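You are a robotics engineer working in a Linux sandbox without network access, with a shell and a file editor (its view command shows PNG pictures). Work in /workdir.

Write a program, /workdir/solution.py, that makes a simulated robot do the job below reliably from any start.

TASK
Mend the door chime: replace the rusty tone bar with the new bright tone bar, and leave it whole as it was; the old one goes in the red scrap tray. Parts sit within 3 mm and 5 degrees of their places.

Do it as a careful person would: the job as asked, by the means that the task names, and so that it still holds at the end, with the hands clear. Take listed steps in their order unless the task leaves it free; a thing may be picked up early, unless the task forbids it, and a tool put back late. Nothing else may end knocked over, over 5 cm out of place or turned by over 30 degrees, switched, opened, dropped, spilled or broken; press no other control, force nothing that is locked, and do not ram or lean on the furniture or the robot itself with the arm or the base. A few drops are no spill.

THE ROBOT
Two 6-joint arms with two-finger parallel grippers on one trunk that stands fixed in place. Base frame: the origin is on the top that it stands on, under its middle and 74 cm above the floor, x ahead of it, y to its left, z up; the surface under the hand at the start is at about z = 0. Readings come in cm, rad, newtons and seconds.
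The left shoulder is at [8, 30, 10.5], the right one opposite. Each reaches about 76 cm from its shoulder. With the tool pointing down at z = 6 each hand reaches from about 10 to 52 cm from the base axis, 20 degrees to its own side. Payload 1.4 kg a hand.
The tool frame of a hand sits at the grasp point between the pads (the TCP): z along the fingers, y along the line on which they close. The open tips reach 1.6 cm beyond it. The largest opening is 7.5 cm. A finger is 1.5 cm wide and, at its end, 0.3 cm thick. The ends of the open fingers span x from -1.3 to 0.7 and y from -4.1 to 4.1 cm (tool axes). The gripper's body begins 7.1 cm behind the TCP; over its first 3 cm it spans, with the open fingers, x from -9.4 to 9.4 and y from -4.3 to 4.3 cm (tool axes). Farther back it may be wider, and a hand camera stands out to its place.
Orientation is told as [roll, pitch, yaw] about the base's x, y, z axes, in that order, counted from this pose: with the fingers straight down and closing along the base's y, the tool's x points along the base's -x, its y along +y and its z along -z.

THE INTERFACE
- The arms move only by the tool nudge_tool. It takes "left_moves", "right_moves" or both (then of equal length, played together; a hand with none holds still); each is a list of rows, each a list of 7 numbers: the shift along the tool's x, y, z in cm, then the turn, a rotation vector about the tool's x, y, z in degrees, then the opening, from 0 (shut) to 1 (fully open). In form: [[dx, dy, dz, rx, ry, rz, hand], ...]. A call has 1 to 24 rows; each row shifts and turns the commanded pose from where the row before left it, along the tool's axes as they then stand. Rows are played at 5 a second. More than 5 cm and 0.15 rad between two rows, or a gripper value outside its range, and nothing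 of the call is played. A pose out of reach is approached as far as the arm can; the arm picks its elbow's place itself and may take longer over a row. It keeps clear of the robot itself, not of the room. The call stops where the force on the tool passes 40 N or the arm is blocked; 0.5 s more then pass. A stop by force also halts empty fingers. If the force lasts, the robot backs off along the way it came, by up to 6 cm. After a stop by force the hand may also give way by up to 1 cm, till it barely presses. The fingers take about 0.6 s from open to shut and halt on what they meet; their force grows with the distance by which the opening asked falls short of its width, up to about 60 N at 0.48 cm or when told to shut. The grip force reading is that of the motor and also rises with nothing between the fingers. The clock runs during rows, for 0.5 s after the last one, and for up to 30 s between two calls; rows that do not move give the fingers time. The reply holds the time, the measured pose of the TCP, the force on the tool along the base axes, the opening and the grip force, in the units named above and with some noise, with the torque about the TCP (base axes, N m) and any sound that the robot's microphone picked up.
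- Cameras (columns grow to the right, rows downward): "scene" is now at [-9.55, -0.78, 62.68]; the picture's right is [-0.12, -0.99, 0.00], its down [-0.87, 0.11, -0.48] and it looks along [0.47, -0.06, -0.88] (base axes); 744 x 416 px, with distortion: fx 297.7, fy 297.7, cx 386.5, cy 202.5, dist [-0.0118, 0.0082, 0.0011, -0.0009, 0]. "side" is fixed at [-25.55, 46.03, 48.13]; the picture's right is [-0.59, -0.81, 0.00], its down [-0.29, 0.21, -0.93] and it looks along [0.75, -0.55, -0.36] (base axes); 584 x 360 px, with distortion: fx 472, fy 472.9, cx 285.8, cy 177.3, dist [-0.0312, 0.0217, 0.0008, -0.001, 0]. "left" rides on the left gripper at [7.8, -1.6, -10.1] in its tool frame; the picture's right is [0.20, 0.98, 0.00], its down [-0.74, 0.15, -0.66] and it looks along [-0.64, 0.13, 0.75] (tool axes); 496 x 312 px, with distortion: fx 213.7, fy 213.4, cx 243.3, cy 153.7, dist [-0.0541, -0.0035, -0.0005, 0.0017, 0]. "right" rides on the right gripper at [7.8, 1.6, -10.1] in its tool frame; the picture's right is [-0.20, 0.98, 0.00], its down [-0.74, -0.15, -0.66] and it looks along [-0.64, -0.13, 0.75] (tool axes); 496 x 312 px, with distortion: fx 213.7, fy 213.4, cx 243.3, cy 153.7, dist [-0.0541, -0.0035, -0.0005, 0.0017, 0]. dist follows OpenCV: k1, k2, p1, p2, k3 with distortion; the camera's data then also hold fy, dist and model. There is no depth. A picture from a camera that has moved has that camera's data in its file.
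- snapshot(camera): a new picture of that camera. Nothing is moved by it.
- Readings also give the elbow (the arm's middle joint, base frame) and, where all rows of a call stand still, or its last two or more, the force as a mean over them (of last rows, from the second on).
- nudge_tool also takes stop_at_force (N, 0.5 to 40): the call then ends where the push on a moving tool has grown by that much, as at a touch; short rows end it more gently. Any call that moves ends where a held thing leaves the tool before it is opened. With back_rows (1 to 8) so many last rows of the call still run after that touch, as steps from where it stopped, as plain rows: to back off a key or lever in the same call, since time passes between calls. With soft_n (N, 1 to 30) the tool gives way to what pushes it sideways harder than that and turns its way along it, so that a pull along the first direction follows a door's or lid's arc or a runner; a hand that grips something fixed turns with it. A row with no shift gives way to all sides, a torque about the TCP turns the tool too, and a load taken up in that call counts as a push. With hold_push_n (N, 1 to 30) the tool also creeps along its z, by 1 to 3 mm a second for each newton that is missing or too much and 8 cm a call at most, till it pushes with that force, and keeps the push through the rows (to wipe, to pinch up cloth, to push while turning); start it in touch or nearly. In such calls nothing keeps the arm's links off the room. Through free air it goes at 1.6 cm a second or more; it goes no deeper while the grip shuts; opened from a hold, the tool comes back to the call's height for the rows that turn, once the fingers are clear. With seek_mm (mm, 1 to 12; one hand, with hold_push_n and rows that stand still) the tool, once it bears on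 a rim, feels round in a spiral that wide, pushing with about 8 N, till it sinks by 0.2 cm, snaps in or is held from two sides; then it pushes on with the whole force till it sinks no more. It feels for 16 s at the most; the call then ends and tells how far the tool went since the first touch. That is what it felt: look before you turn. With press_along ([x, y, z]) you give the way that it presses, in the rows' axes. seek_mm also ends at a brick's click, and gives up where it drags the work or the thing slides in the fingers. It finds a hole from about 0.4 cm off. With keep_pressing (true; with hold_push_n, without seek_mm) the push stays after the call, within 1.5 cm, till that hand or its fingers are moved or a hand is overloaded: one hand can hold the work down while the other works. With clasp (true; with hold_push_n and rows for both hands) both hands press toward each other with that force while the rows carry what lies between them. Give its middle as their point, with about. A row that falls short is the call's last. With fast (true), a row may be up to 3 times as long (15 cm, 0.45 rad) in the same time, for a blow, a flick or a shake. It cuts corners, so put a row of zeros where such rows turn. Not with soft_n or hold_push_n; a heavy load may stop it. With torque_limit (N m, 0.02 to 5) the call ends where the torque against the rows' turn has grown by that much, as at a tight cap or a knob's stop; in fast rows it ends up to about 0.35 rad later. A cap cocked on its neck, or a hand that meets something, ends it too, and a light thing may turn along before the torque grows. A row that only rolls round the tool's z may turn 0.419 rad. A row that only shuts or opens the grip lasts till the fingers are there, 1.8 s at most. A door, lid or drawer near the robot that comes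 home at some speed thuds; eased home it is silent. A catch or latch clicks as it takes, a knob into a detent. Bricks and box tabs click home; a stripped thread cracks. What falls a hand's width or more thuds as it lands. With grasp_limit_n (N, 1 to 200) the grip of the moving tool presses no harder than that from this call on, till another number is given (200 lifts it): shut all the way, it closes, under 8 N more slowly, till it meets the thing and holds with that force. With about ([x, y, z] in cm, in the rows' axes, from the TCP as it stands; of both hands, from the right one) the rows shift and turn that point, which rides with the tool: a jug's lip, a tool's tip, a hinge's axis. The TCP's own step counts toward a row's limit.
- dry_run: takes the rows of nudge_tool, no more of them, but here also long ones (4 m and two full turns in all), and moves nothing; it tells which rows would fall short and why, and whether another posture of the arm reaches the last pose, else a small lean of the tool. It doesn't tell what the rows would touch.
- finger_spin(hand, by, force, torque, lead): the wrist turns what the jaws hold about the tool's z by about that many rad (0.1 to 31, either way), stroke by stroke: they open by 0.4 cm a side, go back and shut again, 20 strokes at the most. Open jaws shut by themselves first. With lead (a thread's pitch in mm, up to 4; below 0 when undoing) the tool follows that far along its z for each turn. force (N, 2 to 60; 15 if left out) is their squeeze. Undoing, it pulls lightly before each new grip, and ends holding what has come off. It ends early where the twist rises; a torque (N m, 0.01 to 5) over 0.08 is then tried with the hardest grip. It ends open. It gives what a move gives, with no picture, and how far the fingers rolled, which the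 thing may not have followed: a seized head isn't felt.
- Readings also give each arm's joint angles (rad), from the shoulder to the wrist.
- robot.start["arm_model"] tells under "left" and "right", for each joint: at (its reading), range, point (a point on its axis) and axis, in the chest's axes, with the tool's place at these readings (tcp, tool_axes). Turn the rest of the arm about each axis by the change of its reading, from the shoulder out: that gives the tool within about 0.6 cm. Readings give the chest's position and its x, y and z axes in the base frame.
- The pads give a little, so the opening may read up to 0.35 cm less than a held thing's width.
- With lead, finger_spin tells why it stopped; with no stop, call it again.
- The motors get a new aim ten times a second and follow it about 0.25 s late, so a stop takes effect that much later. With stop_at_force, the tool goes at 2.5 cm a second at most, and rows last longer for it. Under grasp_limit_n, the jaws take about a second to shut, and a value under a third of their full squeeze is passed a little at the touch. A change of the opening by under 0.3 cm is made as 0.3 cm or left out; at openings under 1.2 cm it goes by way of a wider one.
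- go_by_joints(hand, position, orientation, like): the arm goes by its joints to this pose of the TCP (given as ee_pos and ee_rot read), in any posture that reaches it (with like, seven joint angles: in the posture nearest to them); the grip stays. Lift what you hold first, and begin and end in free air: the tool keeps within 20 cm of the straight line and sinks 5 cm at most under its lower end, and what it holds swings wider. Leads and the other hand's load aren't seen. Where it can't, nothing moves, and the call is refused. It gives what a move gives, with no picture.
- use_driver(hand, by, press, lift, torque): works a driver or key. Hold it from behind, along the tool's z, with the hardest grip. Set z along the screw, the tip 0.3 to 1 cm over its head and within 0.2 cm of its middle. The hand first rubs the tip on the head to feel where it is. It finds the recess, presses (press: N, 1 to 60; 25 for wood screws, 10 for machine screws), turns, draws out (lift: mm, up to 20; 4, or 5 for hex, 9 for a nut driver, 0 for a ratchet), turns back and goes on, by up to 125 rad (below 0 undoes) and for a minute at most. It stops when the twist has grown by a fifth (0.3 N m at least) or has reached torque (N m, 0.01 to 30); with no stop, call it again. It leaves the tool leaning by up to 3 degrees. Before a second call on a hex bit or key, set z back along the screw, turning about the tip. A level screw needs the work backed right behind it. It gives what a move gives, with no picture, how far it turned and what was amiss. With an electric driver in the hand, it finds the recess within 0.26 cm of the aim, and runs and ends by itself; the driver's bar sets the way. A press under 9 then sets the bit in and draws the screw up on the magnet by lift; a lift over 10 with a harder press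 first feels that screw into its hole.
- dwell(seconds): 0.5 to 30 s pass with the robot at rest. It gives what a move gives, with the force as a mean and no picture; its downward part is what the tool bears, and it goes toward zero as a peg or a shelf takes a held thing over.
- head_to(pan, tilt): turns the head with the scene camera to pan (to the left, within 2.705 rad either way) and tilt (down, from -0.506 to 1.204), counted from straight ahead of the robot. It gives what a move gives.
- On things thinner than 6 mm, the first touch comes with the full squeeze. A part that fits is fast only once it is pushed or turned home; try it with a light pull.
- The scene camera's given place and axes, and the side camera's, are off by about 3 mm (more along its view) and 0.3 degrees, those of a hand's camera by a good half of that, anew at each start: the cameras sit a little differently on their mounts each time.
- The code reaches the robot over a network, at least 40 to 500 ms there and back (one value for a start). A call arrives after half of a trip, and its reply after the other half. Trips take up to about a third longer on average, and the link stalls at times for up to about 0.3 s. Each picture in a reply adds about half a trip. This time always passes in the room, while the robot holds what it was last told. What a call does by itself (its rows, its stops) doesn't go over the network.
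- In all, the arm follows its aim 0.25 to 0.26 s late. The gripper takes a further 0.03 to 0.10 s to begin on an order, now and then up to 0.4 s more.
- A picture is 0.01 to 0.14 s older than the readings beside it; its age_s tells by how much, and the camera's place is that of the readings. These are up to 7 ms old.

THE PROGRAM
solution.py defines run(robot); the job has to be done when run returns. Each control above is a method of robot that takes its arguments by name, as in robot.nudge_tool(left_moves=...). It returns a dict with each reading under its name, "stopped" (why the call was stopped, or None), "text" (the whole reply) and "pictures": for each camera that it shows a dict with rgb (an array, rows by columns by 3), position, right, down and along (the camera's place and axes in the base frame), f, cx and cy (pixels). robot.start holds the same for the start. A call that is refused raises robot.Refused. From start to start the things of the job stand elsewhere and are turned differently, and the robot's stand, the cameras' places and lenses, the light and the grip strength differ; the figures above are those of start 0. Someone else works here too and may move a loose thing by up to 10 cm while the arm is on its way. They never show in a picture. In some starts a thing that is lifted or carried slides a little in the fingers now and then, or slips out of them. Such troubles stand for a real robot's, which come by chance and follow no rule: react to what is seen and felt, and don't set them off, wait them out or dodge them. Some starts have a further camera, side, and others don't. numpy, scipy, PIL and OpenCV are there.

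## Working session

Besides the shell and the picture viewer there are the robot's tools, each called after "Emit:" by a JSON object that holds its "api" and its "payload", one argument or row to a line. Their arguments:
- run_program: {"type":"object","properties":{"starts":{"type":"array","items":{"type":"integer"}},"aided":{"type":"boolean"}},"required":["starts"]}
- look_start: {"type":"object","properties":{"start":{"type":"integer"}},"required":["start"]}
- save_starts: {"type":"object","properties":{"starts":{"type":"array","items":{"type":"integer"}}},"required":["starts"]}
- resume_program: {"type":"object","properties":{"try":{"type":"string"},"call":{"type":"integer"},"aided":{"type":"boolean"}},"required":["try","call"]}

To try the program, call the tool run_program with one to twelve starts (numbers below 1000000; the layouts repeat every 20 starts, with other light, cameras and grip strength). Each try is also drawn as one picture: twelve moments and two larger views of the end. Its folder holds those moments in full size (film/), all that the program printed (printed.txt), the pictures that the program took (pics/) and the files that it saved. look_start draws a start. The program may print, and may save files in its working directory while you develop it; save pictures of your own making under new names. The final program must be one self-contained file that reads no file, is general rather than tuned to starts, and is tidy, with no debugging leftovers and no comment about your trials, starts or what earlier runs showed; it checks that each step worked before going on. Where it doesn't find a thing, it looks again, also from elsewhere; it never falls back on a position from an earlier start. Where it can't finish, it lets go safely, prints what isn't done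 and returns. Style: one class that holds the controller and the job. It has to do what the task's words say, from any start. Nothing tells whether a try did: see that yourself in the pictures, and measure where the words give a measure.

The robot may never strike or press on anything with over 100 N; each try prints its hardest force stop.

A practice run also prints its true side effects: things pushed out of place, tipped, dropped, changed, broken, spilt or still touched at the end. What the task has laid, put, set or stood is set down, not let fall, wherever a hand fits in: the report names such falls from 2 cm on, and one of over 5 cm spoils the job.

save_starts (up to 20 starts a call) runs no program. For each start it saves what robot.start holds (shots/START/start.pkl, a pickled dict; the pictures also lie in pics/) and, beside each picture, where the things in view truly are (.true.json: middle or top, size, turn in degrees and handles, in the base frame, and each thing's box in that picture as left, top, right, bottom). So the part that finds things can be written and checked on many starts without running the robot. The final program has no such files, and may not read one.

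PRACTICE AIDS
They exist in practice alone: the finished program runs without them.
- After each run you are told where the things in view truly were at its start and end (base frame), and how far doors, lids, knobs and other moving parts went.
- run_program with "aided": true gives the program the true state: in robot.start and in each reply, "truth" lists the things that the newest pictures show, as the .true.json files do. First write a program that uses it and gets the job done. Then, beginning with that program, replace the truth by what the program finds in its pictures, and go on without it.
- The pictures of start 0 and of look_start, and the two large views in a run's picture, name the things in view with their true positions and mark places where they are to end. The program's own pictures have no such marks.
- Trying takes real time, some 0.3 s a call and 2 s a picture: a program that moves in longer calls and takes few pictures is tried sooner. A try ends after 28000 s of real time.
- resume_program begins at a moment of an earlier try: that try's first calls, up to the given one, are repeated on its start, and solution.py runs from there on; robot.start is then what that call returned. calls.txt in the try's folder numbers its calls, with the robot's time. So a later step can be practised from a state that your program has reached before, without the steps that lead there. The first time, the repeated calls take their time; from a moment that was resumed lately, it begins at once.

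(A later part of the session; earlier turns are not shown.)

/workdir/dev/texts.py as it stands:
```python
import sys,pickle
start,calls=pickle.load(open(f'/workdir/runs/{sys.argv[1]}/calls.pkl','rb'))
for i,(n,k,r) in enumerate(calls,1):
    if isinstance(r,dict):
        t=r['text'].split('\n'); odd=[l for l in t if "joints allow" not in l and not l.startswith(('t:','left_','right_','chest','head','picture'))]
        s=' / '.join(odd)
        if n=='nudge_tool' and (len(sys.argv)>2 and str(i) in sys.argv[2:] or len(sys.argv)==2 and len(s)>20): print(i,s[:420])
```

```bash
cd /workdir; sed -n 1,430p src/d_job.py
```

```text
# ------------------------------------------------------------------------------------------------- the job

class ChimeRepair:
    """The controller of both arms and the job. A step that does not work raises RuntimeError."""

    FULL_OPENING, FULL_GRIP, SOFT_GRIP = 7.5, 200, 22
    LIGHT_PULL, FIRM_PUSH, HARDEST = 12, 20, 34
    HEADING = {"right": np.pi / 2, "left": -np.pi / 2}
    ATTEMPTS = 8

    def __init__(self, robot):
        self.robot, self.state, self.heard = robot, robot.start, ""
        self.chest = pose(self.state["chest position"], np.array(self.state["chest axes"]).T)
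        self.arms = {hand: self.new_arm(hand) for hand in self.HEADING}
        self.board = self.chime = None
        self.cover = self.new_thing("cover", COVER, (0, 0, COVER_SEAT), 3.6, COVER_ROOF + 0.25, entry=0.8, snaps=True)
        self.keepers = [self.new_thing("keeper", KEEPER, (BAR_X, y, KEEPER_SEAT), 1.6, 0.3,
                                       entry=PIN_TOP - KEEPER_SEAT, snaps=True) for y in (PIN_Y, -PIN_Y)]
        self.rusty, self.bright = [self.new_thing(name, body, (BAR_X, 0, BAR_SEAT), 2.2, -0.35, PIN_TOP - BAR_SEAT)
                                   for name, body in (("rusty bar", RUSTY_BAR), ("bright bar", BRIGHT_BAR))]
        self.tray = self.new_thing("scrap tray", TRAY)
        self.things = [self.cover, *self.keepers, self.rusty, self.bright, self.tray]

    @staticmethod
    def new_thing(name, body, seat=(0, 0, 0), width=0.0, grip_level=0.0, entry=0.0, snaps=False):
        """seat is its place in the chime, entry how far above that it is free, T its pose as last known."""
        height = max(solid.high[2] for solid in body)
        plan = Record(**{**vars(body[0]), "high": np.r_[body[0].high[:2], min(height, COVER_ROOF)]})
        return Record(name=name, body=body, plan=plan, height=height, seat=np.array(seat, float), width=width,
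                      grip_level=grip_level, entry=entry, snaps=snaps, small=body is KEEPER,
                      T=None, seated=False, fallen=False, in_hand=None, as_gripped=None, parking=None, missed=[])

    def new_arm(self, hand):
        view = make_view(self.robot.start["pictures"][hand])
        told_mount = inv(self.reading(hand)) @ view.camera
        return Record(model=self.state["arm_model"][hand], aim=self.reading(hand), held=None, resting=False,
                      rest=np.array([31, -43 * np.sin(self.HEADING[hand]), 14]), opening=self.state[hand + "_width"],
                      told_mount=told_mount, mount=told_mount, mount_cov=spread((0.1, 0.1, 0.25), (0.15, 0.15, 0.15)),
                      error=np.zeros(len(ERROR_PRIOR)), error_cov=ERROR_PRIOR.copy())

    def note(self, *words):
        pass

    # ---- where the hands are

    def reading(self, hand):
        axes = Rotation.from_euler("xyz", self.state[hand + "_ee_rot"]).as_matrix() @ FINGERS_DOWN
        return pose(self.state[hand + "_ee_pos"], axes)

    def lead(self, hand):
        """How far the commanded pose is ahead of the tool; it grows with the load."""
        return norm((self.arms[hand].aim - self.reading(hand))[:3, 3])

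    def error_map(self, hand, joints=None):
        joints = self.state[hand + "_joint angles"] if joints is None else joints
        return error_map(self.arms[hand].model, self.chest, joints)

    def tool(self, hand):
        """The tool's true pose, as far as it is known."""
        return self.reading(hand) @ twist(self.error_map(hand) @ self.arms[hand].error)

    def solve(self, hand, goal, spare=0.02):
        """The reading at which the tool truly stands nearest to goal, and how far it falls short of it."""
        arm = self.arms[hand]
        joints = np.r_[self.state[hand + "_joint angles"][:-1], 0]
        for _ in range(2):
            reading = goal @ inv(twist(self.error_map(hand, joints) @ arm.error))
            joints, miss = inverse(arm.model, self.chest, reading, joints, spare)
        return forward(arm.model, self.chest, joints)[0], miss

    def reaches(self, hand, goal, lift=0):
        """Whether the arm gets to goal and to that much above it."""
        return all(self.solve(hand, raised(goal, height), 0.04)[1] < 0.05 for height in {lift, 0})

    def scene(self, *but):
        """The board, the chime and all things of known place."""
        known = [thing for thing in self.things if thing.T is not None and not any(thing is other for other in but)]
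        return [(BOARD, self.board), (CHIME, self.chime), *((thing.body, thing.T) for thing in known)]

    # ---- moving

    def play(self, hand, aims, step, **options):
        """Leads the commanded pose through aims in straight lines."""
        arm = self.arms[hand]
        opening = float(np.clip(arm.opening / self.FULL_OPENING, 0, 1))
        path, at = [], arm.aim
        for aim in aims:
            x = untwist(inv(at) @ aim)
            count = int(max(1, np.ceil(norm(x[:3]) / step), np.ceil(norm(x[3:]) / 0.12)))
            path += [at @ twist(x * (i + 1) / count) for i in range(count)]
            at = aim
        for first in range(0, len(path), 24):
            rows, before = [], self.reading(hand)
            for aim in path[first:first + 24]:
                x = untwist(inv(at if rows else arm.aim) @ aim)
                rows.append([*x[:3].tolist(), *np.degrees(x[3:]).tolist(), opening])
                at = aim
            self.state = self.robot.nudge_tool(**{hand + "_moves": rows}, **options)
            self.heard += self.state.get("heard") or ""
            short = "out of reach" in self.state["text"]
            arm.aim = self.reading(hand) if self.state["stopped"] or short else at
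            self.loosen(arm, norm((self.reading(hand) - before)[:3, 3]))
            if arm.held:
                self.check_hold(hand)
            if self.state["stopped"] or short and norm((path[-1] - arm.aim)[:3, 3]) > 1:
                raise RuntimeError(f"the {hand} hand was stopped")

    @staticmethod
    def loosen(arm, distance):
        """The play in the joints is known only until the arm moves on."""
        keep = np.r_[np.ones(len(arm.error) - 6), np.full(6, np.exp(-0.1 - distance))]
        arm.error *= keep
        arm.error_cov *= np.outer(keep, keep)
        arm.error_cov[-6:, -6:] += (1 - keep[-1] ** 2) * PLAY

    def holds(self, hand, thing):
        return self.state[hand + "_width"] > 0.4 * thing.width

    def check_hold(self, hand):
        arm = self.arms[hand]
        thing = arm.held
        thing.T = self.tool(hand) @ thing.in_hand
        if not self.holds(hand, thing) or "left the tool" in (self.state["stopped"] or ""):
            arm.held, thing.fallen = None, True
            level = top_level(self.scene(thing), thing.T[:3, 3])
            thing.T = flat_pose((*thing.T[:2, 3], min(level, thing.T[2, 3])), yaw_of(thing.T))
            raise RuntimeError(f"the {thing.name} slipped out of the fingers")

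    def check_way(self, hand):
        """Gives way where the arm has met something."""
        if self.lead(hand) > 1.7:
            self.play(hand, [self.reading(hand)], 1.0)
            self.arms[hand].aim = self.reading(hand)
            raise RuntimeError(f"the {hand} hand met something on its way")

    def move(self, hand, *goals, step=1.0):
        """Takes the tool through true poses in free air."""
        self.play(hand, [self.solve(hand, goal)[0] for goal in goals], step)
        self.note("move", hand, goals[-1][:3, 3])
        self.check_way(hand)

    def shift(self, hand, by, step=0.5):
        """Shifts the commanded pose, in the base's axes."""
        self.play(hand, [pose(by) @ self.arms[hand].aim], step)

    def steer(self, hand, goal, by, step):
        """Shifts the commanded pose and turns it so that the tool comes nearer to the axes of goal."""
        aim = self.arms[hand].aim
        turn = Rotation.from_matrix(goal[:3, :3] @ self.tool(hand)[:3, :3].T) ** 0.7
        self.play(hand, [pose(aim[:3, 3] + by, turn.as_matrix() @ aim[:3, :3])], step)

    def settle(self, hand, goal, within):
        """Creeps against the joints' friction until the tool is at goal."""
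        for _ in range(6):
            now = self.tool(hand)
            off = (goal - now)[:3, 3]
            off[2] *= abs(off[2]) > 0.15
            if norm(off) < within and norm(untwist(inv(now) @ goal)[3:]) < 0.1 * within + 0.005:
                break
            self.steer(hand, goal, 0.9 * off, 0.5)
            self.check_way(hand)
        self.note("settled", hand, goal[:3, 3])
        if norm((goal - self.tool(hand))[:3, 3]) > 1:
            raise RuntimeError(f"the {hand} hand does not get there")

    def sink(self, hand, goal, step=0.4):
        """Lowers the tool in line with goal until it is there or something bears it."""
        arm = self.arms[hand]
        free_aim = arm.aim
        for _ in range(40):
            off = (goal - self.tool(hand))[:3, 3]
            if off[2] > -0.07:
                return
            down = np.clip(-0.8 * off[2], 0.15, step)
            self.shift(hand, (*np.clip(0.7 * off[:2], -0.3, 0.3), -down))
            self.note("sink", hand, goal[:3, 3])
            if (goal - self.tool(hand))[2, 3] - off[2] > 0.4 * down:
                free_aim = arm.aim
            elif (free_aim - arm.aim)[2, 3] > 0.85:
                self.play(hand, [raised(free_aim, -0.15)], 0.5)
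                return
        raise RuntimeError(f"the {hand} hand does not get down")

    def push(self, hand, force, until=lambda: False):
        """Builds up a push straight down, or a pull if force is below 0; returns the aim that takes it back."""
        start, aim, way = self.tool(hand), self.arms[hand].aim, np.sign(force)
        wanted = self.state[hand + "_contact_force"][2] + force
        while not until() and abs(self.arms[hand].aim - aim)[2, 3] < 10:
            missing = way * (wanted - self.state[hand + "_contact_force"][2])
            if missing < 1:
                break
            aside = 0.5 * (start - self.tool(hand))[:2, 3]
            self.steer(hand, start, (*aside, -way * np.clip(missing / 8, 0.3, 0.7)), 0.3)
            self.note("push" if way > 0 else "pull", hand, *[self.state[h + "_contact_force"][2] for h in self.arms])
        return aim

    def bear_down(self, hand, force, until=lambda: False):
        """Presses with the fingertips on what lies just under them; returns the aim that takes the push back.

        Each joint is led by as much as it yields to an upright force, so that the tips do not slide."""
        arm, joints = self.arms[hand], self.state[hand + "_joint angles"]
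        slack, wanted = arm.aim, self.state[hand + "_contact_force"][2] + force
        T, J, _ = forward(arm.model, self.chest, joints)
        yields = -J.T @ np.r_[T[2, :3], np.cross(FINGERTIP, T[2, :3])] / STIFFNESS
        load, most = 0.0, min(force + 10, MOST_YIELD / abs(yields).max())
        while load < most and not until() and self.state[hand + "_contact_force"][2] < wanted - 1:
            load = min(load + np.clip(wanted - self.state[hand + "_contact_force"][2], 2, 6), most)
            led = forward(arm.model, self.chest, joints + load * yields)[0]
            self.play(hand, [raised(slack, -0.7) @ inv(T) @ led], 0.5)
            self.note("push", hand, load, *[self.state[h + "_contact_force"][2] for h in self.arms])
        return slack

    def travel(self, hand, goal):
        """Goes to goal on a path that clears everything, a held thing no higher than it has to be."""
        arm = self.arms[hand]
        now = self.tool(hand)
        points = np.vstack([*fingers(max(arm.opening, self.state[hand + "_width"])), CAMERA_HULL])
        if arm.held:
            low, high = arm.held.plan.low, arm.held.plan.high
            grid = product(*(np.linspace(a, b, int((b - a) / 2.5) + 2) for a, b in zip(low, high)))
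            points = np.vstack([points, apply(arm.held.in_hand, list(grid))])
        distance, angle = norm((goal - now)[:2, 3]), norm(untwist(inv(now) @ goal)[3:])
        step, margin = (1.5, 1.0) if arm.held else (2.5, 2.5)
        way = [between(now, goal, share) for share in np.linspace(0, 1, int(max(distance / step, angle / 0.1)) + 2)]
        swept = np.array([apply(T, points) for T in way])
        heights = np.array([T[2, 3] for T in way])
        lowest = heights + margin + (top_level(self.scene(arm.held), swept, 1.3) - swept[..., 2]).max(1)
        lowest = np.minimum(np.maximum.accumulate(lowest), np.maximum.accumulate(lowest[::-1])[::-1])
        way = [raised(T, lift) for T, lift in zip(way, np.maximum(lowest - heights, 0))]
        self.move(hand, *(way if distance > 1 or angle > 0.1 else []), goal, step=1.05 * step)

    def withdraw(self, hand):
        """Takes a hand out of the way."""
        arm = self.arms[hand]
        if not arm.resting:
            turned = self.tool(hand) if arm.held else hand_pose(arm.rest, self.HEADING[hand], 10)
            self.travel(hand, pose(arm.rest, turned[:3, :3]))
            arm.resting = True

    def bring(self, hand, goal):
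        """Travels to goal once the other hand is out of the way."""
        for other in self.arms:
            if other != hand:
                self.withdraw(other)
        self.arms[hand].resting = False
        self.travel(hand, goal)

    def go(self, hand, goal):
        """Takes the hand to goal and returns a picture from there."""
        self.bring(hand, goal)
        return self.look(hand)

    def set_jaws(self, hand, opening, squeeze=FULL_GRIP):
        arm = self.arms[hand]
        arm.opening = opening
        self.play(hand, [arm.aim], 1.0, grasp_limit_n=squeeze)

    # ---- looking

    def snapshot(self, camera):
        reply = self.robot.snapshot(camera=camera)
        self.heard += reply.get("heard") or ""
        return make_view(reply["pictures"][camera])

    def surroundings(self, view, *but):
        """The scene in the camera's frame."""
        return [(body, inv(view.camera) @ T) for body, T in self.scene(*but)]

    def fit_bench(self, view, pivot, cov):
        """Fits the chime with the parts that are latched on it, and with the board unless it has moved on that."""
        latched = [thing for thing in self.things if thing.seated and thing is not self.bright]
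        body = CHIME + [solid for thing in latched for solid in shifted(thing.body, thing.seat)]
        body += BOARD if self.chime is self.board else []
        found = fit(view, body, inv(view.camera) @ self.chime, pivot, cov, self.surroundings(view, *latched)[2:])
        found.good = found.score > 0.6 and found.support > 15 or found.score > 0.5 and found.support > 75
        return found

    def calibrate(self, hand, view):
        """Finds how the camera sits on the hand from where the fingers show."""
        arm = self.arms[hand]
        edges = finger_edges(self.state[hand + "_width"])
        found = refine(view, lambda T: edges, inv(arm.mount), np.eye(4), arm.mount_cov, reaches=(6, 4, 3, 2, 1.5, 1.5))
        if found.score > 0.7:
            arm.mount, arm.mount_cov = inv(found.T), found.cov

    def look(self, hand):
        """A picture from the hand, whose true pose is told from the bench in it."""
        arm = self.arms[hand]
        view = self.snapshot(hand)
        mask_hand(view, arm.mount, self.state[hand + "_width"])
        reading, A = view.camera @ inv(arm.told_mount), self.error_map(hand)
        error, cov = A @ arm.error, A @ arm.error_cov @ A.T
        view.camera = reading @ twist(error) @ arm.mount
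        if arm.held:
            arm.held.T = view.camera @ inv(arm.mount) @ arm.held.in_hand
        bench = self.fit_bench(view, inv(arm.mount), cov)
        if bench.good:
            gain = arm.error_cov @ A.T @ inv(cov)
            arm.error += gain @ (untwist(twist(error) @ inv(twist(bench.x))) - error)
            arm.error_cov -= gain @ (cov - bench.cov) @ gain.T
            view.camera = reading @ twist(A @ arm.error) @ arm.mount
        view.gain = colour_gain(view, self.surroundings(view))
        self.note("look", hand, view, bench)
        if bench.support > 15 and not bench.good:
            self.follow_chime(view)
        if arm.held:
            self.see_held(hand, view)
        return view

    def overview(self):
        """A picture from the head, with both hands out of the way."""
        for hand in self.arms:
            self.withdraw(hand)
        view = self.snapshot("scene")
        bench = self.fit_bench(view, np.eye(4), spread((0.6, 0.6, 0.8), (0.5, 0.5, 0.5)))
        if bench.good:
            view.camera = self.chime @ inv(bench.T)
        view.gain = colour_gain(view, self.surroundings(view))
        self.note("look", "scene", view, bench)
        return view

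    def fit_thing(self, thing, view, guess, shifts, degrees):
        """Fits a thing near guess; its leeway is given in level axes about its middle."""
        middle = flat_pose(apply(guess, (0, 0, thing.height / 2)), yaw_of(guess))
        found = fit(view, thing.body, inv(view.camera) @ guess, inv(view.camera) @ middle, spread(shifts, degrees),
                    self.surroundings(view, thing))
        found.pose = view.camera @ found.T
        self.note("see", thing, view, found)
        return found

    def see_held(self, hand, view):
        """Finds how the held thing sits between the fingers. One picture cannot tell the distance of a small
        thing, so that is taken to slide only downward."""
        arm = self.arms[hand]
        thing, tool = arm.held, view.camera @ inv(arm.mount)
        leeway = ((0.05, 0.04, 0.25), (0.3, 0.3, 0.3)) if thing.small else ((0.1, 0.25, 0.25), (4, 1, 1.5))
        found = self.fit_thing(thing, view, tool @ thing.as_gripped, *leeway)
        if found.score > 0.55:
            thing.in_hand = inv(tool) @ found.pose
        thing.T = tool @ thing.in_hand

    def see(self, thing, view, guess, slack=0.4, least=0.7):
        """Looks for a resting thing close to guess; says whether at least that share of its outline is there."""
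        rise, lean = (0.02, 0.2) if thing.small else (0.5 * slack, 2 * slack)
        found = self.fit_thing(thing, view, guess, (slack, slack, rise), (lean, lean, 8 * slack))
        if found.score > least and found.ends > 0.5 and found.support > 5:
            thing.T = found.pose
            return True
        return False

    def plausible(self, thing, view, T):
        """Whether a thing at T lies in the work area and inside nothing else. The rusty bar must also differ in
        colour from the brass one."""
        x, y, _ = apply(inv(self.board), T[:3, 3])
        if not (-30 < x < 16 and abs(y) < 39):
            return False
        if thing.small:
            middle, scene = apply(T, KEEPER_MIDDLE), self.scene(thing)
            keepers = [([solid for solid in body if solid.radius == thing.plan.radius], at) for body, at in scene]
            return top_level(scene, middle) < middle[2] + 0.6 and not top_level(keepers, middle)
        across, along = np.meshgrid((-0.6, 0.6), np.linspace(-0.8, 0.8, 13))
        top = apply(T, np.dstack([across, along, np.ones_like(along)]) * thing.plan.high)
        sunk = top_level(self.scene(thing), top) - top[..., 2] + thing.plan.high[2] - thing.grip_level
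        share = colour_share(view, thing.plan.colour, top, self.scene(thing))
        return sunk.max() < 1.0 and (thing is not self.rusty or np.nansum(share) > 0.62 * np.isfinite(share).sum())

    def spot(self, thing, view, middle, radius):
        """The likeliest poses, best first, of a thing that may lie anywhere and anyhow round middle."""
        def merit(found):
            return found.score + found.ends + 0.3 * np.log(found.support)

        scene, places = self.scene(thing), []
        if thing.small:
            leeway = (0.4, 0.4, 0.05), (0.3, 0.3, 15)
            choices = [keeper_poses(point, 4) for point in dark_spots(view, scene, middle, radius)]
        else:
            leeway = (1, 1, 0.8), (5, 5, 4)
            choices = [[T, *(at_rest(thing.plan, scene, T @ pose((0, slide, 0))) for slide in (0, -2, 2, -4, 4))]
                       for T in sweep(view, thing.plan, scene, middle, radius)]
        for poses in choices:
            fits = [self.fit_thing(thing, view, guess, *leeway) for guess in poses]
            fits = [one for one in fits if one.score > 0.65 and one.ends > 0.5 and one.support > 8]
            places += sorted((one for one in fits if self.plausible(thing, view, one.pose)), key=merit)[-1:]
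        return [found.pose for found in sorted(places, key=merit)[::-1][:2]]

    def inspect(self, place, height, beyond, heading=1.0, least_tilt=-10):
        """A picture of a place from the nearest free hand that gets its fingertips to that height and that far
        beyond it, or None. heading is a share of the hand's usual one."""
        for hand in sorted(self.arms, key=lambda hand: norm(self.arms[hand].rest[:2] - place[:2] + [0, 12])):
            yaw = heading * self.HEADING[hand]
            tip = np.array([place[0] + beyond * np.cos(yaw), place[1] + beyond * np.sin(yaw), height])
            for goal in (hand_pose(tip, yaw, tilt) for tilt in range(least_tilt, 40, 10)):
                if not self.arms[hand].held and self.reaches(hand, goal):
                    self.arms[hand].opening = self.FULL_OPENING
                    return self.look(hand) if self.tries(self.bring, hand, goal) else None
        return None

    def survey(self, thing, place):
        """Looks for a thing round a place from higher up."""
        view = self.inspect(place, 14, -3)
        return self.spot(thing, view, place, 20) if view else []

    def guesses(self, thing):
        """Where to look for a thing: where it was, then wherever it shows from farther and farther away."""
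        if thing.T is not None and not thing.fallen:
            yield thing.T
        last = (self.chime if thing.T is None else thing.T)[:3, 3]
        if thing is not self.tray:
            yield from self.survey(thing, last)
        yield from self.spot(thing, self.overview(), self.chime[:3, 3], 40)
        all_over = apply(self.board, list(product((6, -6), (-18, 0, 20), [0])))
        for place in [last + [4, 6, 0], last - [4, 6, 0], *all_over]:
            yield from self.survey(thing, place)

    def locate(self, thing, visit):
        """Finds a loose thing and ends over it; visit(T) takes a hand there and returns its picture."""
        for guess in self.guesses(thing):
            for _ in range(3):
                view = visit(guess)
                if view is None:
                    break
                if self.see(thing, view, guess, 0.6, 0.6) and self.plausible(thing, view, thing.T):
                    return
                guess = next(iter(self.spot(thing, view, guess[:3, 3], 14)), None)
                if guess is None:
                    break
        raise RuntimeError(f"the {thing.name} is nowhere to be seen")

    def examine(self, keeper, middle):
```

```bash
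cd /workdir; sed -n 431,900p src/d_job.py
```

```text
        """Tells from three sides how a keeper near middle stands or lies; says whether it is there at all."""
        views, points = [], []
        for viewpoint in ((3, 1, -10), (-3, 0, 20), (-3, 1, 20)):
            view = self.inspect(middle, 7.2, *viewpoint)
            for T in self.spot(keeper, view, middle, 3 if views else 6)[:1] if view else []:
                views.append(view)
                points.append(apply(T, KEEPER_MIDDLE))
                middle = crossing(np.array([view.camera[:3, 3] for view in views]), np.array(points))
        if len(views) < 2:
            return False
        fits = max(([self.fit_thing(keeper, view, T, (0.15, 0.15, 0.1), (2, 2, 7)) for view in views]
                    for T in keeper_poses(middle, 8)), key=lambda fits: sum(found.score for found in fits))
        axis = sum(found.pose[:3, 2] * found.support for found in fits)
        remembered = 0.01 * np.sign(axis @ keeper.T[:3, 2] + 1e-9)
        axis *= np.sign(remembered + sum(open_end(view, found.pose) for view, found in zip(views, fits)))
        lean = 90 * round(np.arccos(axis[2] / norm(axis)) / (np.pi / 2))
        level = top_level(self.scene(keeper), middle) + KEEPER_MIDDLE[2]
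        T = keeper_pose((*middle[:2], level if abs(level - middle[2]) < 0.4 else middle[2]),
                        np.arctan2(axis[1], axis[0]), lean)
        self.note("EXAMINED", apply(inv(self.chime), middle).round(2), (axis / norm(axis)).round(2), np.round([(f.score, open_end(v, f.pose)) for v, f in zip(views, fits)], 2).tolist())
        if np.mean([found.score for found in fits]) < 0.73 or not self.plausible(keeper, None, T):
            return False
        keeper.T = T
        return True

    def spot_chime(self, view, middle, radius, least):
        """The chime's pose if at least that share of its outline shows round middle, else None."""
        body = (shifted(COVER[:3], self.cover.seat) + CHIME[1:3] if self.cover.seated else CHIME) + BOARD[:2]
        for guess in sweep(view, body[0], [([block(99, 99, (-1, 0), WOOD)], np.eye(4))], middle, radius):
            T0 = inv(view.camera) @ guess
            found = fit(view, body, T0, T0, spread((0.8, 0.8, 0.3), (0.3, 0.3, 3)))
            if found.score > least:
                seen = view.camera @ found.T
                return flat_pose((*seen[:2, 3], 0), yaw_of(seen))
        return None

    def place_chime(self, T):
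        self.chime = T
        for thing in self.things:
            if thing.seated:
                thing.T = T @ pose(thing.seat)
        self.keepers[0].parking = T @ pose((0, 8.1, BASE_TOP))
        self.keepers[1].parking = self.board @ pose((-6.5, -16.5, BOARD_TOP))

    def find_chime(self):
        """Finds the closed chime with the head camera, turning the head if need be; returns the picture."""
        view = make_view(self.robot.start["pictures"]["scene"])
        for pan in (0, -0.5, 0.5, None):
            view.gain = np.full(3, np.percentile(view.rgb.min(2), 97) / np.mean(WHITE))
            self.board = self.spot_chime(view, np.array([38, 0]), 45, 0.6)
            if self.board is not None:
                self.place_chime(self.board)
                return view
            if pan is not None:
                self.state = self.robot.head_to(pan=pan, tilt=0.9)
                view = self.snapshot("scene")
        raise RuntimeError("the chime is nowhere to be seen")

    def follow_chime(self, view):
        """Looks whether the chime shows somewhere else than it is thought to be."""
        T = self.spot_chime(view, self.chime[:3, 3], 12, 0.65)
        if T is not None and gap(self.chime, T) > 1:
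            self.place_chime(T)
            raise RuntimeError("the chime has moved")

    # ---- handling

    def clash(self, thing, tool):
        """How deep the hand, open for a thing and at that pose, would reach into anything else."""
        points = apply(tool, hand_points(thing.width + 1.1))
        return max(0, (top_level(self.scene(thing), points, 0.15) - points[:, 2]).max())

    @staticmethod
    def misses(thing, tool):
        """How often the hand has missed a thing in a pose like that."""
        return sum(gap(tool, missed, 4) < 1.2 for missed in thing.missed)

    def plan_grip(self, thing, T, target):
        """How to take a thing to target: the hand, the thing's pose (turned as its symmetry allows) and the tool's
        pose in it."""
        options = []
        turns = np.radians(range(0, 360, 30) if thing.small else (0, 180))
        tilts = range(20 if thing.small and thing.seated else 5, 40, 5)  # leaves room for the hand that steadies
        for hand, turn, tilt, along in product(self.arms, turns, tilts, [0] if thing.small else [0, -2, 2]):
            turned = (flat_pose(T[:3, 3], yaw_of(self.chime)) if thing.small else T) @ flat_pose(yaw=turn)
            tip = np.array([0, along, thing.grip_level + 0.5 * np.sin(np.radians(tilt))])
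            grip = hand_pose(tip, self.HEADING[hand], tilt)
            clash = self.clash(thing, turned @ grip)
            cost = tilt + 25 * abs(yaw_of(inv(self.chime) @ turned)) + 20 * (hand == "left") + 20 * abs(along)
            cost += 100 * clash + 25 * self.misses(thing, turned @ grip)
            options.append((cost, hand, turned, raised(grip, min(clash, max(0, -thing.grip_level)))))
        for _, hand, turned, grip in sorted(options, key=lambda option: option[0]):
            if self.reaches(hand, turned @ grip, 4) and self.reaches(hand, target @ grip, 4):
                return Record(hand=hand, T=turned, grip=grip)
        raise RuntimeError(f"no hand can take the {thing.name} to its place")

    def turning_poses(self, keeper, hand):
        """Poses for leaving a keeper, each with its cost. Beside the chime the right hand has room to tilt both
        ways; the left one only hands the keeper over."""
        spots = [(apply(self.chime, HANDOVER_PLACE) + KEEPER_MIDDLE, self.HEADING[hand])]
        if hand == "right":
            spots = product(apply(self.board, TURNING_PLACES) + KEEPER_MIDDLE, np.radians([80, 90, 70]))
        poses = []
        for middle, yaw in spots:
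            tools = [hand_pose(middle, yaw, tilt) @ pose((0, 0, 0.4)) for tilt in TILTS]
            reached = [tool for tool in tools if self.reaches(hand, tool)]
            cramped = 10 * (len(tools) - len(reached))
            poses += [(tool, cramped + 400 * self.clash(keeper, tool) + 10 * tool[2, 2]) for tool in reached]
        return poses

    def plan_turn(self, keeper):
        """The hand, and its poses for taking a keeper and leaving it, that bring it nearest to standing upright."""
        def unfinished(T):
            quarters, rest = divmod(lean_of(T) + 45, 90)
            return 150 * quarters + 0.1 * (rest - 45) ** 2

        middle, bearing = apply(keeper.T, KEEPER_MIDDLE), np.arctan2(keeper.T[1, 2], keeper.T[0, 2])
        for hand in self.arms:
            leaves, options = self.turning_poses(keeper, hand), []
            for side, askew, tilt, depth in product(range(0, 360, 90), range(-30, 31, 15), TILTS, (0.4, 0.1)):
                yaw = np.angle(np.exp(1j * (bearing + np.radians(side + askew))))
                take = hand_pose(middle, yaw, tilt) @ pose((0, 0, depth))
                effort = 400 * self.clash(keeper, take) + 0.15 * askew ** 2 + 100 * (0.4 - depth) + 0.2 * abs(tilt)
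                effort += 5 * abs(yaw - self.HEADING[hand]) + 40 * abs(take[:3, 1] @ keeper.T[:3, 2])
                effort += 60 * self.misses(keeper, take)
                costs = [cost + unfinished(leave @ inv(take) @ keeper.T) for leave, cost in leaves]
                if leaves and effort < 400 and abs(yaw) < 2.6:
                    options.append((effort + min(costs), take, leaves[np.argmin(costs)][0]))
            for _, take, leave in sorted(options, key=lambda option: option[0]):
                if self.reaches(hand, take, 1):
                    return hand, take, leave
        raise RuntimeError("no hand can take the keeper where it lies")

    def stand_up(self, keeper):
        """Finds a fallen keeper and turns it, a quarter at a time, until it stands on its open end."""
        for _ in range(self.ATTEMPTS):
            if not any(self.examine(keeper, apply(T, KEEPER_MIDDLE)) for T in self.guesses(keeper)):
                raise RuntimeError("the keeper is nowhere to be seen")
            if lean_of(keeper.T) < 45:
                return
            hand, take, leave = self.plan_turn(keeper)
            self.note("TURN", hand, *[np.round(Rotation.from_matrix(T[:3, :3] @ FINGERS_DOWN).as_euler("ZXY", degrees=True)) for T in (take, leave)])
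            self.arms[hand].opening, keeper.fallen = keeper.width + 1.6, True
            self.go(hand, raised(take, 4))
            self.grasp(hand, keeper, inv(keeper.T) @ take)
            self.go(hand, raised(leave, 1))
            self.sink(hand, raised(leave, -1))
            self.let_go(hand)
        raise RuntimeError("the keeper does not stay upright")

    def approach(self, thing, target):
        """Brings an open hand over a thing; returns the plan of the grip."""
        def over(plan):
            return raised(plan.T @ plan.grip, thing.height - thing.grip_level + 2.5)

        def visit(T):
            plan = self.plan_grip(thing, T, target)
            self.arms[plan.hand].opening = thing.width + 1.6
            return self.go(plan.hand, over(plan))

        if thing.seated:
            visit(thing.T)
        elif thing.small:
            if thing.fallen or not self.see(thing, visit(thing.T), thing.T):
                self.stand_up(thing)
        else:
            self.locate(thing, visit)
        thing.fallen = False
        plan = self.plan_grip(thing, thing.T, target)
        if gap(self.tool(plan.hand), over(plan)) > 2.5:
            visit(thing.T)
        thing.T = plan.T
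        return plan

    def grasp(self, hand, thing, grip):
        """Takes hold of a thing from close above it; grip is the tool's pose in the thing's frame."""
        arm = self.arms[hand]
        above = thing.height - thing.grip_level + 0.4
        self.move(hand, raised(thing.T @ grip, above))
        view = self.look(hand)
        if not thing.seated and not self.see(thing, view, thing.T, 0.3, 0.5):
            raise RuntimeError(f"the {thing.name} is no longer in its place")
        arm.opening = thing.width + 1.1
        self.settle(hand, raised(thing.T @ grip, above), 0.15)
        goal = thing.T @ grip
        thing.missed.append(goal)
        tips = apply(goal, FINGERTIP + np.outer((-0.5, 0.5), (0, arm.opening, 0)))
        on_the_flat = (tips[:, 2] - top_level(self.scene(thing), tips)).max() < 0.25
        self.sink(hand, raised(goal, -0.4 * on_the_flat), 0.6)
        if (self.tool(hand) - goal)[2, 3] > 0.5:
            raise RuntimeError(f"the fingers did not get down beside the {thing.name}")
        self.set_jaws(hand, 0, self.SOFT_GRIP if thing.small and not thing.seated else self.FULL_GRIP)
        self.note("gripped", hand)
        if abs(self.state[hand + "_width"] - thing.width + 0.1) > 0.4:
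            raise RuntimeError(f"the fingers missed the {thing.name}")
        thing.missed.clear()
        view = self.look(hand)
        shows_well = thing is self.cover or thing is self.bright
        if not thing.seated and not self.see(thing, view, thing.T, 0.15) and shows_well:
            raise RuntimeError(f"the {thing.name} has shifted")
        thing.as_gripped = inv(self.tool(hand)) @ thing.T
        thing.as_gripped[1, 3] -= apply(thing.as_gripped, (0, 0, max(thing.grip_level, 0) + 0.4))[1]
        thing.in_hand = thing.as_gripped
        if thing.seated:
            self.draw_off(hand, thing)
        arm.held = thing

    def pull(self, hand, thing, force):
        """Pulls a gripped part straight up with that force at the most; says whether it has come off."""
        def risen():
            return self.tool(hand)[2, 3] > start + 0.6

        start, self.heard = self.tool(hand)[2, 3], ""
        slack = self.push(hand, -force, lambda: "pop" in self.heard or risen())
        if "pop" in self.heard or risen() and self.lead(hand) < 1.3 and self.holds(hand, thing):
            return True
        self.play(hand, [slack], 0.5)
        return False

    def steady(self, hand, thing):
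        """Holds the chime down by the front of its plate, leaning away from the hand that grips a part.
        Returns the aim that takes the push back."""
        arm, side = self.arms[hand], -np.sign(self.HEADING[hand])
        y = side * min(side * thing.seat[1] + thing.plan.high[1] + 8.7, 13.3)
        goal = self.chime @ hand_pose(np.array([-7.3, y, PLATE_TOP + 0.6]), 0, 15, 27 * side)
        arm.opening, arm.resting = 0, False
        self.travel(hand, pose((0, 6 * side, 6)) @ goal)
        self.look(hand)
        self.move(hand, pose((0, side, 2.5)) @ goal)
        self.look(hand)
        self.move(hand, goal)
        self.settle(hand, goal, 0.2)
        return self.bear_down(hand, self.FIRM_PUSH)

    def draw_off(self, hand, thing):
        """Draws a gripped part off its seat; if it sits tight, the other hand holds the chime down."""
        arm, start = self.arms[hand], self.tool(hand)
        helper, slack = next(other for other in self.arms if other != hand), None
        if not self.pull(hand, thing, self.LIGHT_PULL):
            slack = self.steady(helper, thing)
            if not self.pull(hand, thing, self.HARDEST):
                raise RuntimeError(f"the {thing.name} does not come off")
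        thing.seated, arm.held = False, thing
        self.move(hand, raised(start, max(thing.entry + 0.6, (self.tool(hand) - start)[2, 3])), step=0.5)
        if slack is not None:
            self.play(helper, [slack, raised(slack, 3)], 1.0)

    def carry(self, hand, T):
        return self.go(hand, T @ inv(self.arms[hand].held.in_hand))

    def let_go(self, hand):
        """Opens the fingers, draws them up and returns a picture from there."""
        arm = self.arms[hand]
        thing, arm.held = arm.held, None
        self.set_jaws(hand, thing.width + 1.1)
        self.move(hand, raised(self.tool(hand), thing.height - thing.grip_level + 2))
        return self.look(hand)

    def lay(self, hand, T):
        """Sets the held thing down at T and sees that it stands there."""
        thing = self.arms[hand].held
        self.carry(hand, raised(T, 0.7 - 2 * min(0, thing.grip_level)))
        self.sink(hand, raised(T, -1.0) @ inv(thing.in_hand))
        thing.T = flat_pose((*thing.T[:2, 3], T[2, 3]), yaw_of(thing.T))
        view = self.let_go(hand)
        if not (self.see(thing, view, thing.T) or thing is self.rusty and self.plausible(thing, view, thing.T)):
            thing.fallen = True
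            raise RuntimeError(f"the {thing.name} is not where it was set down")

    def thread(self, hand, thing, home):
        """Lowers the held part onto its seat, trying again a little aside where it stands on something."""
        self.carry(hand, raised(home, thing.entry + 0.8))
        for aside in ((0, 0), (0, 0), (0, 1), (0, -1), (1, 0), (-1, 0), (0, 2), (0, -2)):
            aim = home @ pose((0.12 * aside[0], 0.12 * aside[1], 0))
            for _ in range(2):
                self.settle(hand, raised(aim, thing.entry + 0.3) @ inv(thing.in_hand), 0.06)
                self.look(hand)
                if norm((aim - thing.T)[:2, 3]) < 0.08:
                    break
            self.sink(hand, raised(aim, -1.0) @ inv(thing.in_hand), 0.3)
            view = self.look(hand)
            if (thing.T - home)[2, 3] < 0.5 * thing.entry and lean_of(thing.T) < 6:
                return
            if thing.small:
                on_pin = raised(thing.T, PIN_TOP - 0.05 - thing.T[2, 3])
                found = self.fit_thing(thing, view, on_pin, (0.2, 0.2, 0.03), (0.3, 0.3, 0.3))
                if found.score > 0.7:
                    thing.in_hand = thing.as_gripped = self.arms[hand].mount @ found.T
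            self.shift(hand, (0, 0, 1.0))
        raise RuntimeError(f"the {thing.name} does not go on")

    def snapped(self):
        return "snap" in self.heard

    def press(self, hand, thing):
        """Pushes a part home with the shut fingertips."""
        axes = self.tool(hand)[:3, :3]
        above = pose(apply(thing.T, (0, 0, thing.height + 0.6)) - axes @ FINGERTIP, axes)
        self.set_jaws(hand, 0)
        self.move(hand, above)
        self.settle(hand, above, 0.15)
        self.play(hand, [self.bear_down(hand, self.HARDEST, self.snapped)], 1.0)
        self.shift(hand, (0, 0, 1.5), 1.0)
        self.arms[hand].opening = thing.width + 1.1

    def free_hands(self):
        """Sets down whatever is held and lifts the open fingers clear."""
        for hand, arm in self.arms.items():
            if arm.held and not arm.held.fallen:
                self.tries(self.lay, hand, arm.held.parking)
            if arm.held:
                arm.held.fallen = True
                self.sink(hand, raised(self.tool(hand), -arm.held.T[2, 3] - 1))
                self.let_go(hand)
            if not arm.resting:
                self.set_jaws(hand, min(self.state[hand + "_width"] + 1.1, self.FULL_OPENING))
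                self.move(hand, raised(self.tool(hand), 4))

    # ---- the steps

    def pick(self, thing, target):
        """Picks a thing up with a hand that can take it to target, and returns that hand."""
        plan = self.approach(thing, target)
        self.grasp(plan.hand, thing, plan.grip)
        return plan.hand

    def prepare(self):
        """Finds the chime and the tray, and chooses where parts are to wait."""
        for hand in self.arms:
            self.calibrate(hand, make_view(self.robot.start["pictures"][hand]))
        for thing in (self.cover, self.rusty, *self.keepers):
            thing.seated = True
        view = self.find_chime()
        view.gain = colour_gain(view, self.surroundings(view))
        self.tray.T = next(iter(self.spot(self.tray, view, self.chime[:3, 3], 40)), None)
        self.bright.T = self.bright.parking = self.chime @ pose(RESTS)
        front = self.chime[0, 3] - 17.8
        self.cover.parking, self.rusty.parking = flat_pose((front, -6, 0)), flat_pose((front + 4, 14, 0))

    def park(self, thing):
        self.lay(self.pick(thing, thing.parking), thing.parking)

    def scrap(self, thing):
        """Lays a thing in the tray."""
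        def place(tray):
            turn = np.pi * round(yaw_of(inv(self.chime) @ tray) / np.pi)
            return flat_pose(apply(tray, (0, 0, TRAY_FLOOR)), yaw_of(tray) + turn)

        if self.tray.T is None:
            self.tray.T = next(self.guesses(self.tray), None)
            if self.tray.T is None:
                raise RuntimeError("the scrap tray is nowhere to be seen")
        plan = self.approach(thing, place(self.tray.T))
        if (abs(apply(inv(self.tray.T) @ thing.T, corners(thing.plan))) < (5.5, 8.5, 2.2)).all():
            return
        self.grasp(plan.hand, thing, plan.grip)
        self.locate(self.tray, lambda tray: self.carry(plan.hand, raised(place(tray), self.tray.height + 0.8)))
        self.lay(plan.hand, place(self.tray.T))

    def mount(self, thing):
        """Puts a part on its seat, presses it home if it snaps, and sees that it sits there."""
        home = self.chime @ pose(thing.seat)
        hand = self.pick(thing, home)
        self.heard = ""
        self.thread(hand, thing, home)
        if thing.small:
            self.play(hand, [self.push(hand, self.FIRM_PUSH, self.snapped)], 1.0)
        seen = self.see(thing, self.let_go(hand), home, 0.3, 0.5)
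        if not seen or norm((thing.T - home)[:3, 3]) > 0.5 or lean_of(thing.T) > 3:
            thing.fallen = not seen
            raise RuntimeError(f"the {thing.name} is not on its seat")
        if thing.snaps and not self.snapped():
            self.press(hand, thing)
            if not self.snapped():
                raise RuntimeError(f"the {thing.name} did not snap in")
        thing.T, thing.seated = home, True

    def tries(self, action, *arguments):
        """Says whether an action went through, and prints the mishap if not."""
        try:
            action(*arguments)
        except (RuntimeError, self.robot.Refused) as mishap:
            print(f"{str(mishap).capitalize()}.")
            self.note("MISHAP", mishap)
            return False
        return True

    def attempt(self, step, *things):
        """Does a step, beginning it anew after a mishap; says whether it is done."""
        for _ in range(self.ATTEMPTS):
            if self.tries(step, *things):
                return True
            self.tries(self.free_hands)
        return False

    def run(self):
        steps = [("find the chime", self.prepare),
                 ("take the cover off", self.park, self.cover),
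                 *(("take a keeper off", self.park, keeper) for keeper in self.keepers),
                 ("put the rusty bar in the tray", self.scrap, self.rusty),
                 ("put the bright bar on", self.mount, self.bright),
                 *(("put a keeper on", self.mount, keeper) for keeper in self.keepers[::-1]),
                 ("put the cover on", self.mount, self.cover)]
        while steps and self.attempt(*steps[0][1:]):
            steps.pop(0)
        for hand in self.arms:
            self.attempt(self.withdraw, hand)
        print("Not done: " + ", ".join(step[0] for step in steps) + "." if steps else "The chime is mended.")


def run(robot):
    ChimeRepair(robot).run()
```

```bash
cd /workdir; ls runs | tail -12; cat dev/hook.py; cat dev/exp_drop.py; cat dev/sum.sh; cat dev/edit.py; sh dev/sum.sh 020 | head -60
```

```text
012_start32
013_start32
014_start32
015_start32
016_start22
017_start22
018_start26
018_start28
019_start26
019_start28
020_start26
020_start28


# ---- development hook
import pickle as _pickle, time as _time, traceback as _tb
class Tap:
    def __init__(s,robot):
        s._r=robot; s.start=robot.start; s.Refused=robot.Refused; s.calls=[]; s.lines=[]; s.n=0
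    def __getattr__(s,name):
        def call(**kw):
            s.n+=1
            try: r=getattr(s._r,name)(**kw)
            except s.Refused as e:
                s.calls.append((name,kw,str(e))); s.lines.append('%3d REFUSED %s'%(s.n,e)); raise
            s.calls.append((name,kw,r))
            if r.get('stopped'): s.lines.append('%3d   STOP %s'%(s.n,r['stopped'][:130]))
            if r.get('heard'): s.lines.append('%3d   HEARD %s'%(s.n,r['heard']))
            return r
        return call
def _f(a,n=2): return '['+' '.join('%.*f'%(n,x) for x in a)+']'
class Dev(ChimeRepair):
    keep=None
    def rel(s,T):
        x=untwist(inv(s.chime)@T); return _f(x[:3])+_f(np.degrees(x[3:]),1)
    def note(s,kind,*a):
        st=s.state
        if kind=='look':
            h,v,f=a; txt='%s sc %.2f sup %.0f x %s%s g %s'%(h,f.score,f.support,_f(f.x[:3]),_f(np.degrees(f.x[3:]),1),_f(v.gain,1))
            if s.keep is not None: s.keep[s.robot.n]=(v,[f])
        elif kind in('see','held'):
            t,v,f=a; txt='%s sc %.2f sup %.0f at %s x %s%s'%(t.name,f.score,f.support,s.rel(v.camera@f.T),_f(f.x[:3]),_f(np.degrees(f.x[3:]),1))
            if s.keep is not None: s.keep.setdefault(s.robot.n,(v,[]))[1].append(f)
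        elif kind!='TURN' and a and isinstance(a[0],str) and a[0] in s.arms:
            h=a[0]; arm=s.arms[h]; T=s.tool(h)
            txt='%s tip %s lead %s F %s w %.2f'%(h[0],_f(apply(inv(s.chime)@T,FINGERTIP)),_f(arm.aim[:3,3]-s.reading(h)[:3,3]),_f(st[h+'_contact_force'],1),st[h+'_width'])
            if arm.held: txt+=' thing '+s.rel(T@arm.held.in_hand)
            if len(a)>1 and isinstance(a[1],np.ndarray): txt+=' off '+_f(T[:3,3]-a[1])
            else: txt+=' '+' '.join(map(str,a[1:]))
        else: txt=' '.join(map(str,a))
        s.robot.lines.append('%3d %5.1f %s %s'%(s.robot.n,st['t'],kind,txt))
def run(robot):
    tap=Tap(robot)
    try: Dev(tap).run()
    except Exception: tap.lines.append(_tb.format_exc()); print('CRASH',_tb.format_exc()[-300:])
    finally:
        open('log.txt','w').write('\n'.join(tap.lines)+'\n')
        def slim(r):
            if isinstance(r,dict) and r.get('pictures'):
                r=dict(r); r['pictures']={c:{**p,'rgb':cv2.imencode('.png',p['rgb'])[1]} for c,p in r['pictures'].items()}
            return r
        _pickle.dump((slim(robot.start),[(n,k,slim(r)) for n,k,r in tap.calls]),open('calls.pkl','wb'))

class Drop(Dev):
    CHANCE={'keeper':0.7,'cover':0,'rusty bar':0,'bright bar':0}; MOST=2; LIFT=1.0; SALT=0; TIP=1.4
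    def move(s,hand,*goals,step=1.0):
        arm=s.arms[hand]; t=arm.held
        if not hasattr(s,'rng'): s.rng=np.random.default_rng(s.SALT+int(abs(sum(s.robot.start['left_ee_pos'])*1000))); s.drops=0
        if t and len(goals)>2 and s.drops<s.MOST and not t.fallen and s.rng.random()<s.CHANCE[t.name]:
            s.drops+=1; n=s.rng.integers(1,len(goals)-1)
            side=0.5*s.TIP*s.rng.choice([-1,1])
            if t.small: goals=[raised(g,0.7)@twist([0,0,0,side,-0.6*s.TIP,0]) for g in [goals[n]]*4]; n=2
            s.play(hand,[s.solve(hand,raised(g,s.LIFT))[0] for g in goals[:n]],step)
            s.note('DROP',hand,t.name); arm.opening=t.width+1.2
            s.play(hand,[s.solve(hand,raised(g,s.LIFT))[0] for g in goals[n:n+2]],step)
            s.set_jaws(hand,0)
            raise RuntimeError('drop failed')
        super().move(hand,*goals,step=step)
Dev=Drop
cd /workdir; for d in runs/$1*; do echo "== $d"; grep -E "DROP|MISHAP|EXAM|TURN|STOP|Traceback|Error|REFUSED" $d/log.txt | sed -E 's/ lead.* w / w /' | cut -c1-170 | head -${2:-30}; python3 dev/texts.py $(basename $d) | grep "out of reach" | head -4 | sed 's/out of reach, approached as far as the arm can//' | cut -c1-170; done
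def sub(path, pairs):
    s=open(path).read()
    for a,b in pairs:
        assert s.count(a)==1,(s.count(a),a)
        s=s.replace(a,b)
    open(path,'w').write(s)
def method(path,name,new):
    """replace a method (or add the new text after it if new starts with +)"""
    import re
    s=open(path).read()
    m=re.search(r'^    def %s\(.*?(?=^    def |^    # ----|^    @|^\ndef )'%name,s,re.S|re.M); assert m,name
    if new.startswith('+'): s=s[:m.end()]+new[1:].lstrip('\n')+'\n'+s[m.end():]
    else: s=s[:m.start()]+(new.lstrip('\n')+'\n' if new else '')+s[m.end():]
    open(path,'w').write(s)
== runs/020_start26
 80 105.2 DROP r tip [-4.35 -10.21 7.45] w 1.51 thing [-4.05 -9.89 7.25][47.9 -37.2 -15.1] keeper
 82 107.8 MISHAP the keeper slipped out of the fingers
 92 131.1 EXAMINED [ -4.39 -18.22   1.97] [ 0.62  0.78 -0.01] [[0.85, 0.0], [0.82, 0.0], [0.82, 0.05]]
 92 131.1 TURN r tip [-4.50 -21.12 7.11] w 7.50 off [-112.03 -34.20 -26.32]
127 181.0 EXAMINED [  5.31 -22.99   1.96] [-0.99  0.12  0.03] [[0.98, 0.0], [0.83, -0.05], [1.0, 0.0]]
127 181.0 TURN r tip [5.39 -25.87 7.25] w 7.48 off [46.86 -38.95 43.82]
158 228.7 EXAMINED [  5.84 -22.71   1.99] [-0.01 -0.    1.  ] [[1.0, 0.3], [0.91, 0.15], [1.0, 0.12]]
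170 244.6 DROP r tip [-3.06 -16.62 5.99] w 1.34 thing [-2.92 -16.49 5.87][47.7 -39.7 -3.2] keeper
172 246.7 MISHAP the keeper slipped out of the fingers
182 269.7 EXAMINED [ -0.9  -16.94   2.06] [ 0.29 -0.96  0.02] [[0.91, 0.0], [0.9, 0.0], [0.71, -0.09]]
182 269.7 TURN r tip [-1.01 -19.82 7.15] w 7.50 off [-73.53 -32.90 33.72]
213 314.2 EXAMINED [  5.15 -22.55   1.95] [-0.01  0.    1.  ] [[1.0, 0.31], [1.0, 0.12], [1.0, 0.11]]
== runs/020_start28
 65   STOP stopped in row 11 (right hand): the force on the tool passed its limit at 40 N (the readings are from after the stop); the command
 65  89.4 MISHAP the right hand was stopped
 66  92.4 DROP r tip [-2.38 8.17 8.15] w 1.49 thing [-2.66 8.59 7.97][53.9 36.5 7.5] keeper
 68  94.5 MISHAP the keeper slipped out of the fingers
 78 117.0 EXAMINED [-0.86  6.37  3.43] [ 0.  0. -1.] [[1.0, -0.5], [0.91, -0.33], [0.98, -0.36]]
 78 117.0 TURN r tip [-1.19 3.54 7.33] w 7.49 off [41.52 0.37 43.90]
115 175.7 MISHAP the right hand was stopped
116 176.9 MISHAP the right hand was stopped
126 208.2 EXAMINED [-4.11 -4.36  5.49] [ 0.92  0.38 -0.  ] [[0.78, 0.16], [0.82, 0.0]]
132 224.5 EXAMINED [-4.13 -4.46  5.57] [0.94 0.34 0.  ] [[0.83, 0.26], [0.79, 0.0]]
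150 274.4 EXAMINED [  4.65 -22.19   1.93] [-0.06 -1.    0.03] [[1.0, 0.0], [1.0, 0.0], [1.0, -0.12]]
150 274.4 TURN r tip [4.34 -25.57 6.69] w 7.49 off [-43.02 -28.76 43.26]
176 315.9 MISHAP the right hand was stopped
177 317.2 MISHAP the right hand was stopped
187 348.0 EXAMINED [-10.37  -4.64   2.33] [ 1.   -0.09  0.01] [[0.73, 0.0], [0.58, 0.0]]
193 364.5 EXAMINED [-4.13 -4.38  5.52] [ 0.4  -0.92  0.  ] [[0.73, 0.0], [0.87, -0.12]]
211 414.4 EXAMINED [  4.92 -23.14   1.91] [0. 0. 1.] [[1.0, 0.3], [1.0, 0.11], [1.0, 0.1]]
270 483.6 MISHAP the fingers missed the rusty bar
285 498.5 MISHAP the fingers missed the rusty bar
297 511.1 MISHAP the fingers missed the rusty bar
310 525.3 MISHAP the fingers missed the rusty bar
321 537.2 MISHAP the fingers did not get down beside the rusty bar
334 551.5 MISHAP the fingers missed the rusty bar
348 567.6 MISHAP the fingers missed the rusty bar
360 581.5 MISHAP the fingers missed the rusty bar
115 right hand : row 18 (row 18: the arm would meet the robot's body; short by 1.7 cm and 0.105 rad) / stops so far: 1, the hardest at 40 N
116 right hand : row 3 (row 3: the arm would meet the robot's body; short by 0.5 cm and 0.105 rad) / stops so far: 1, the hardest at 40 N
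176 right hand : row 17 (row 17: the arm would meet the robot's body; short by 0.6 cm and 0.035 rad) / stops so far: 1, the hardest at 40 N
177 right hand : row 3 (row 3: the arm would meet the robot's body; short by 0.5 cm and 0.105 rad) / stops so far: 1, the hardest at 40 N
```

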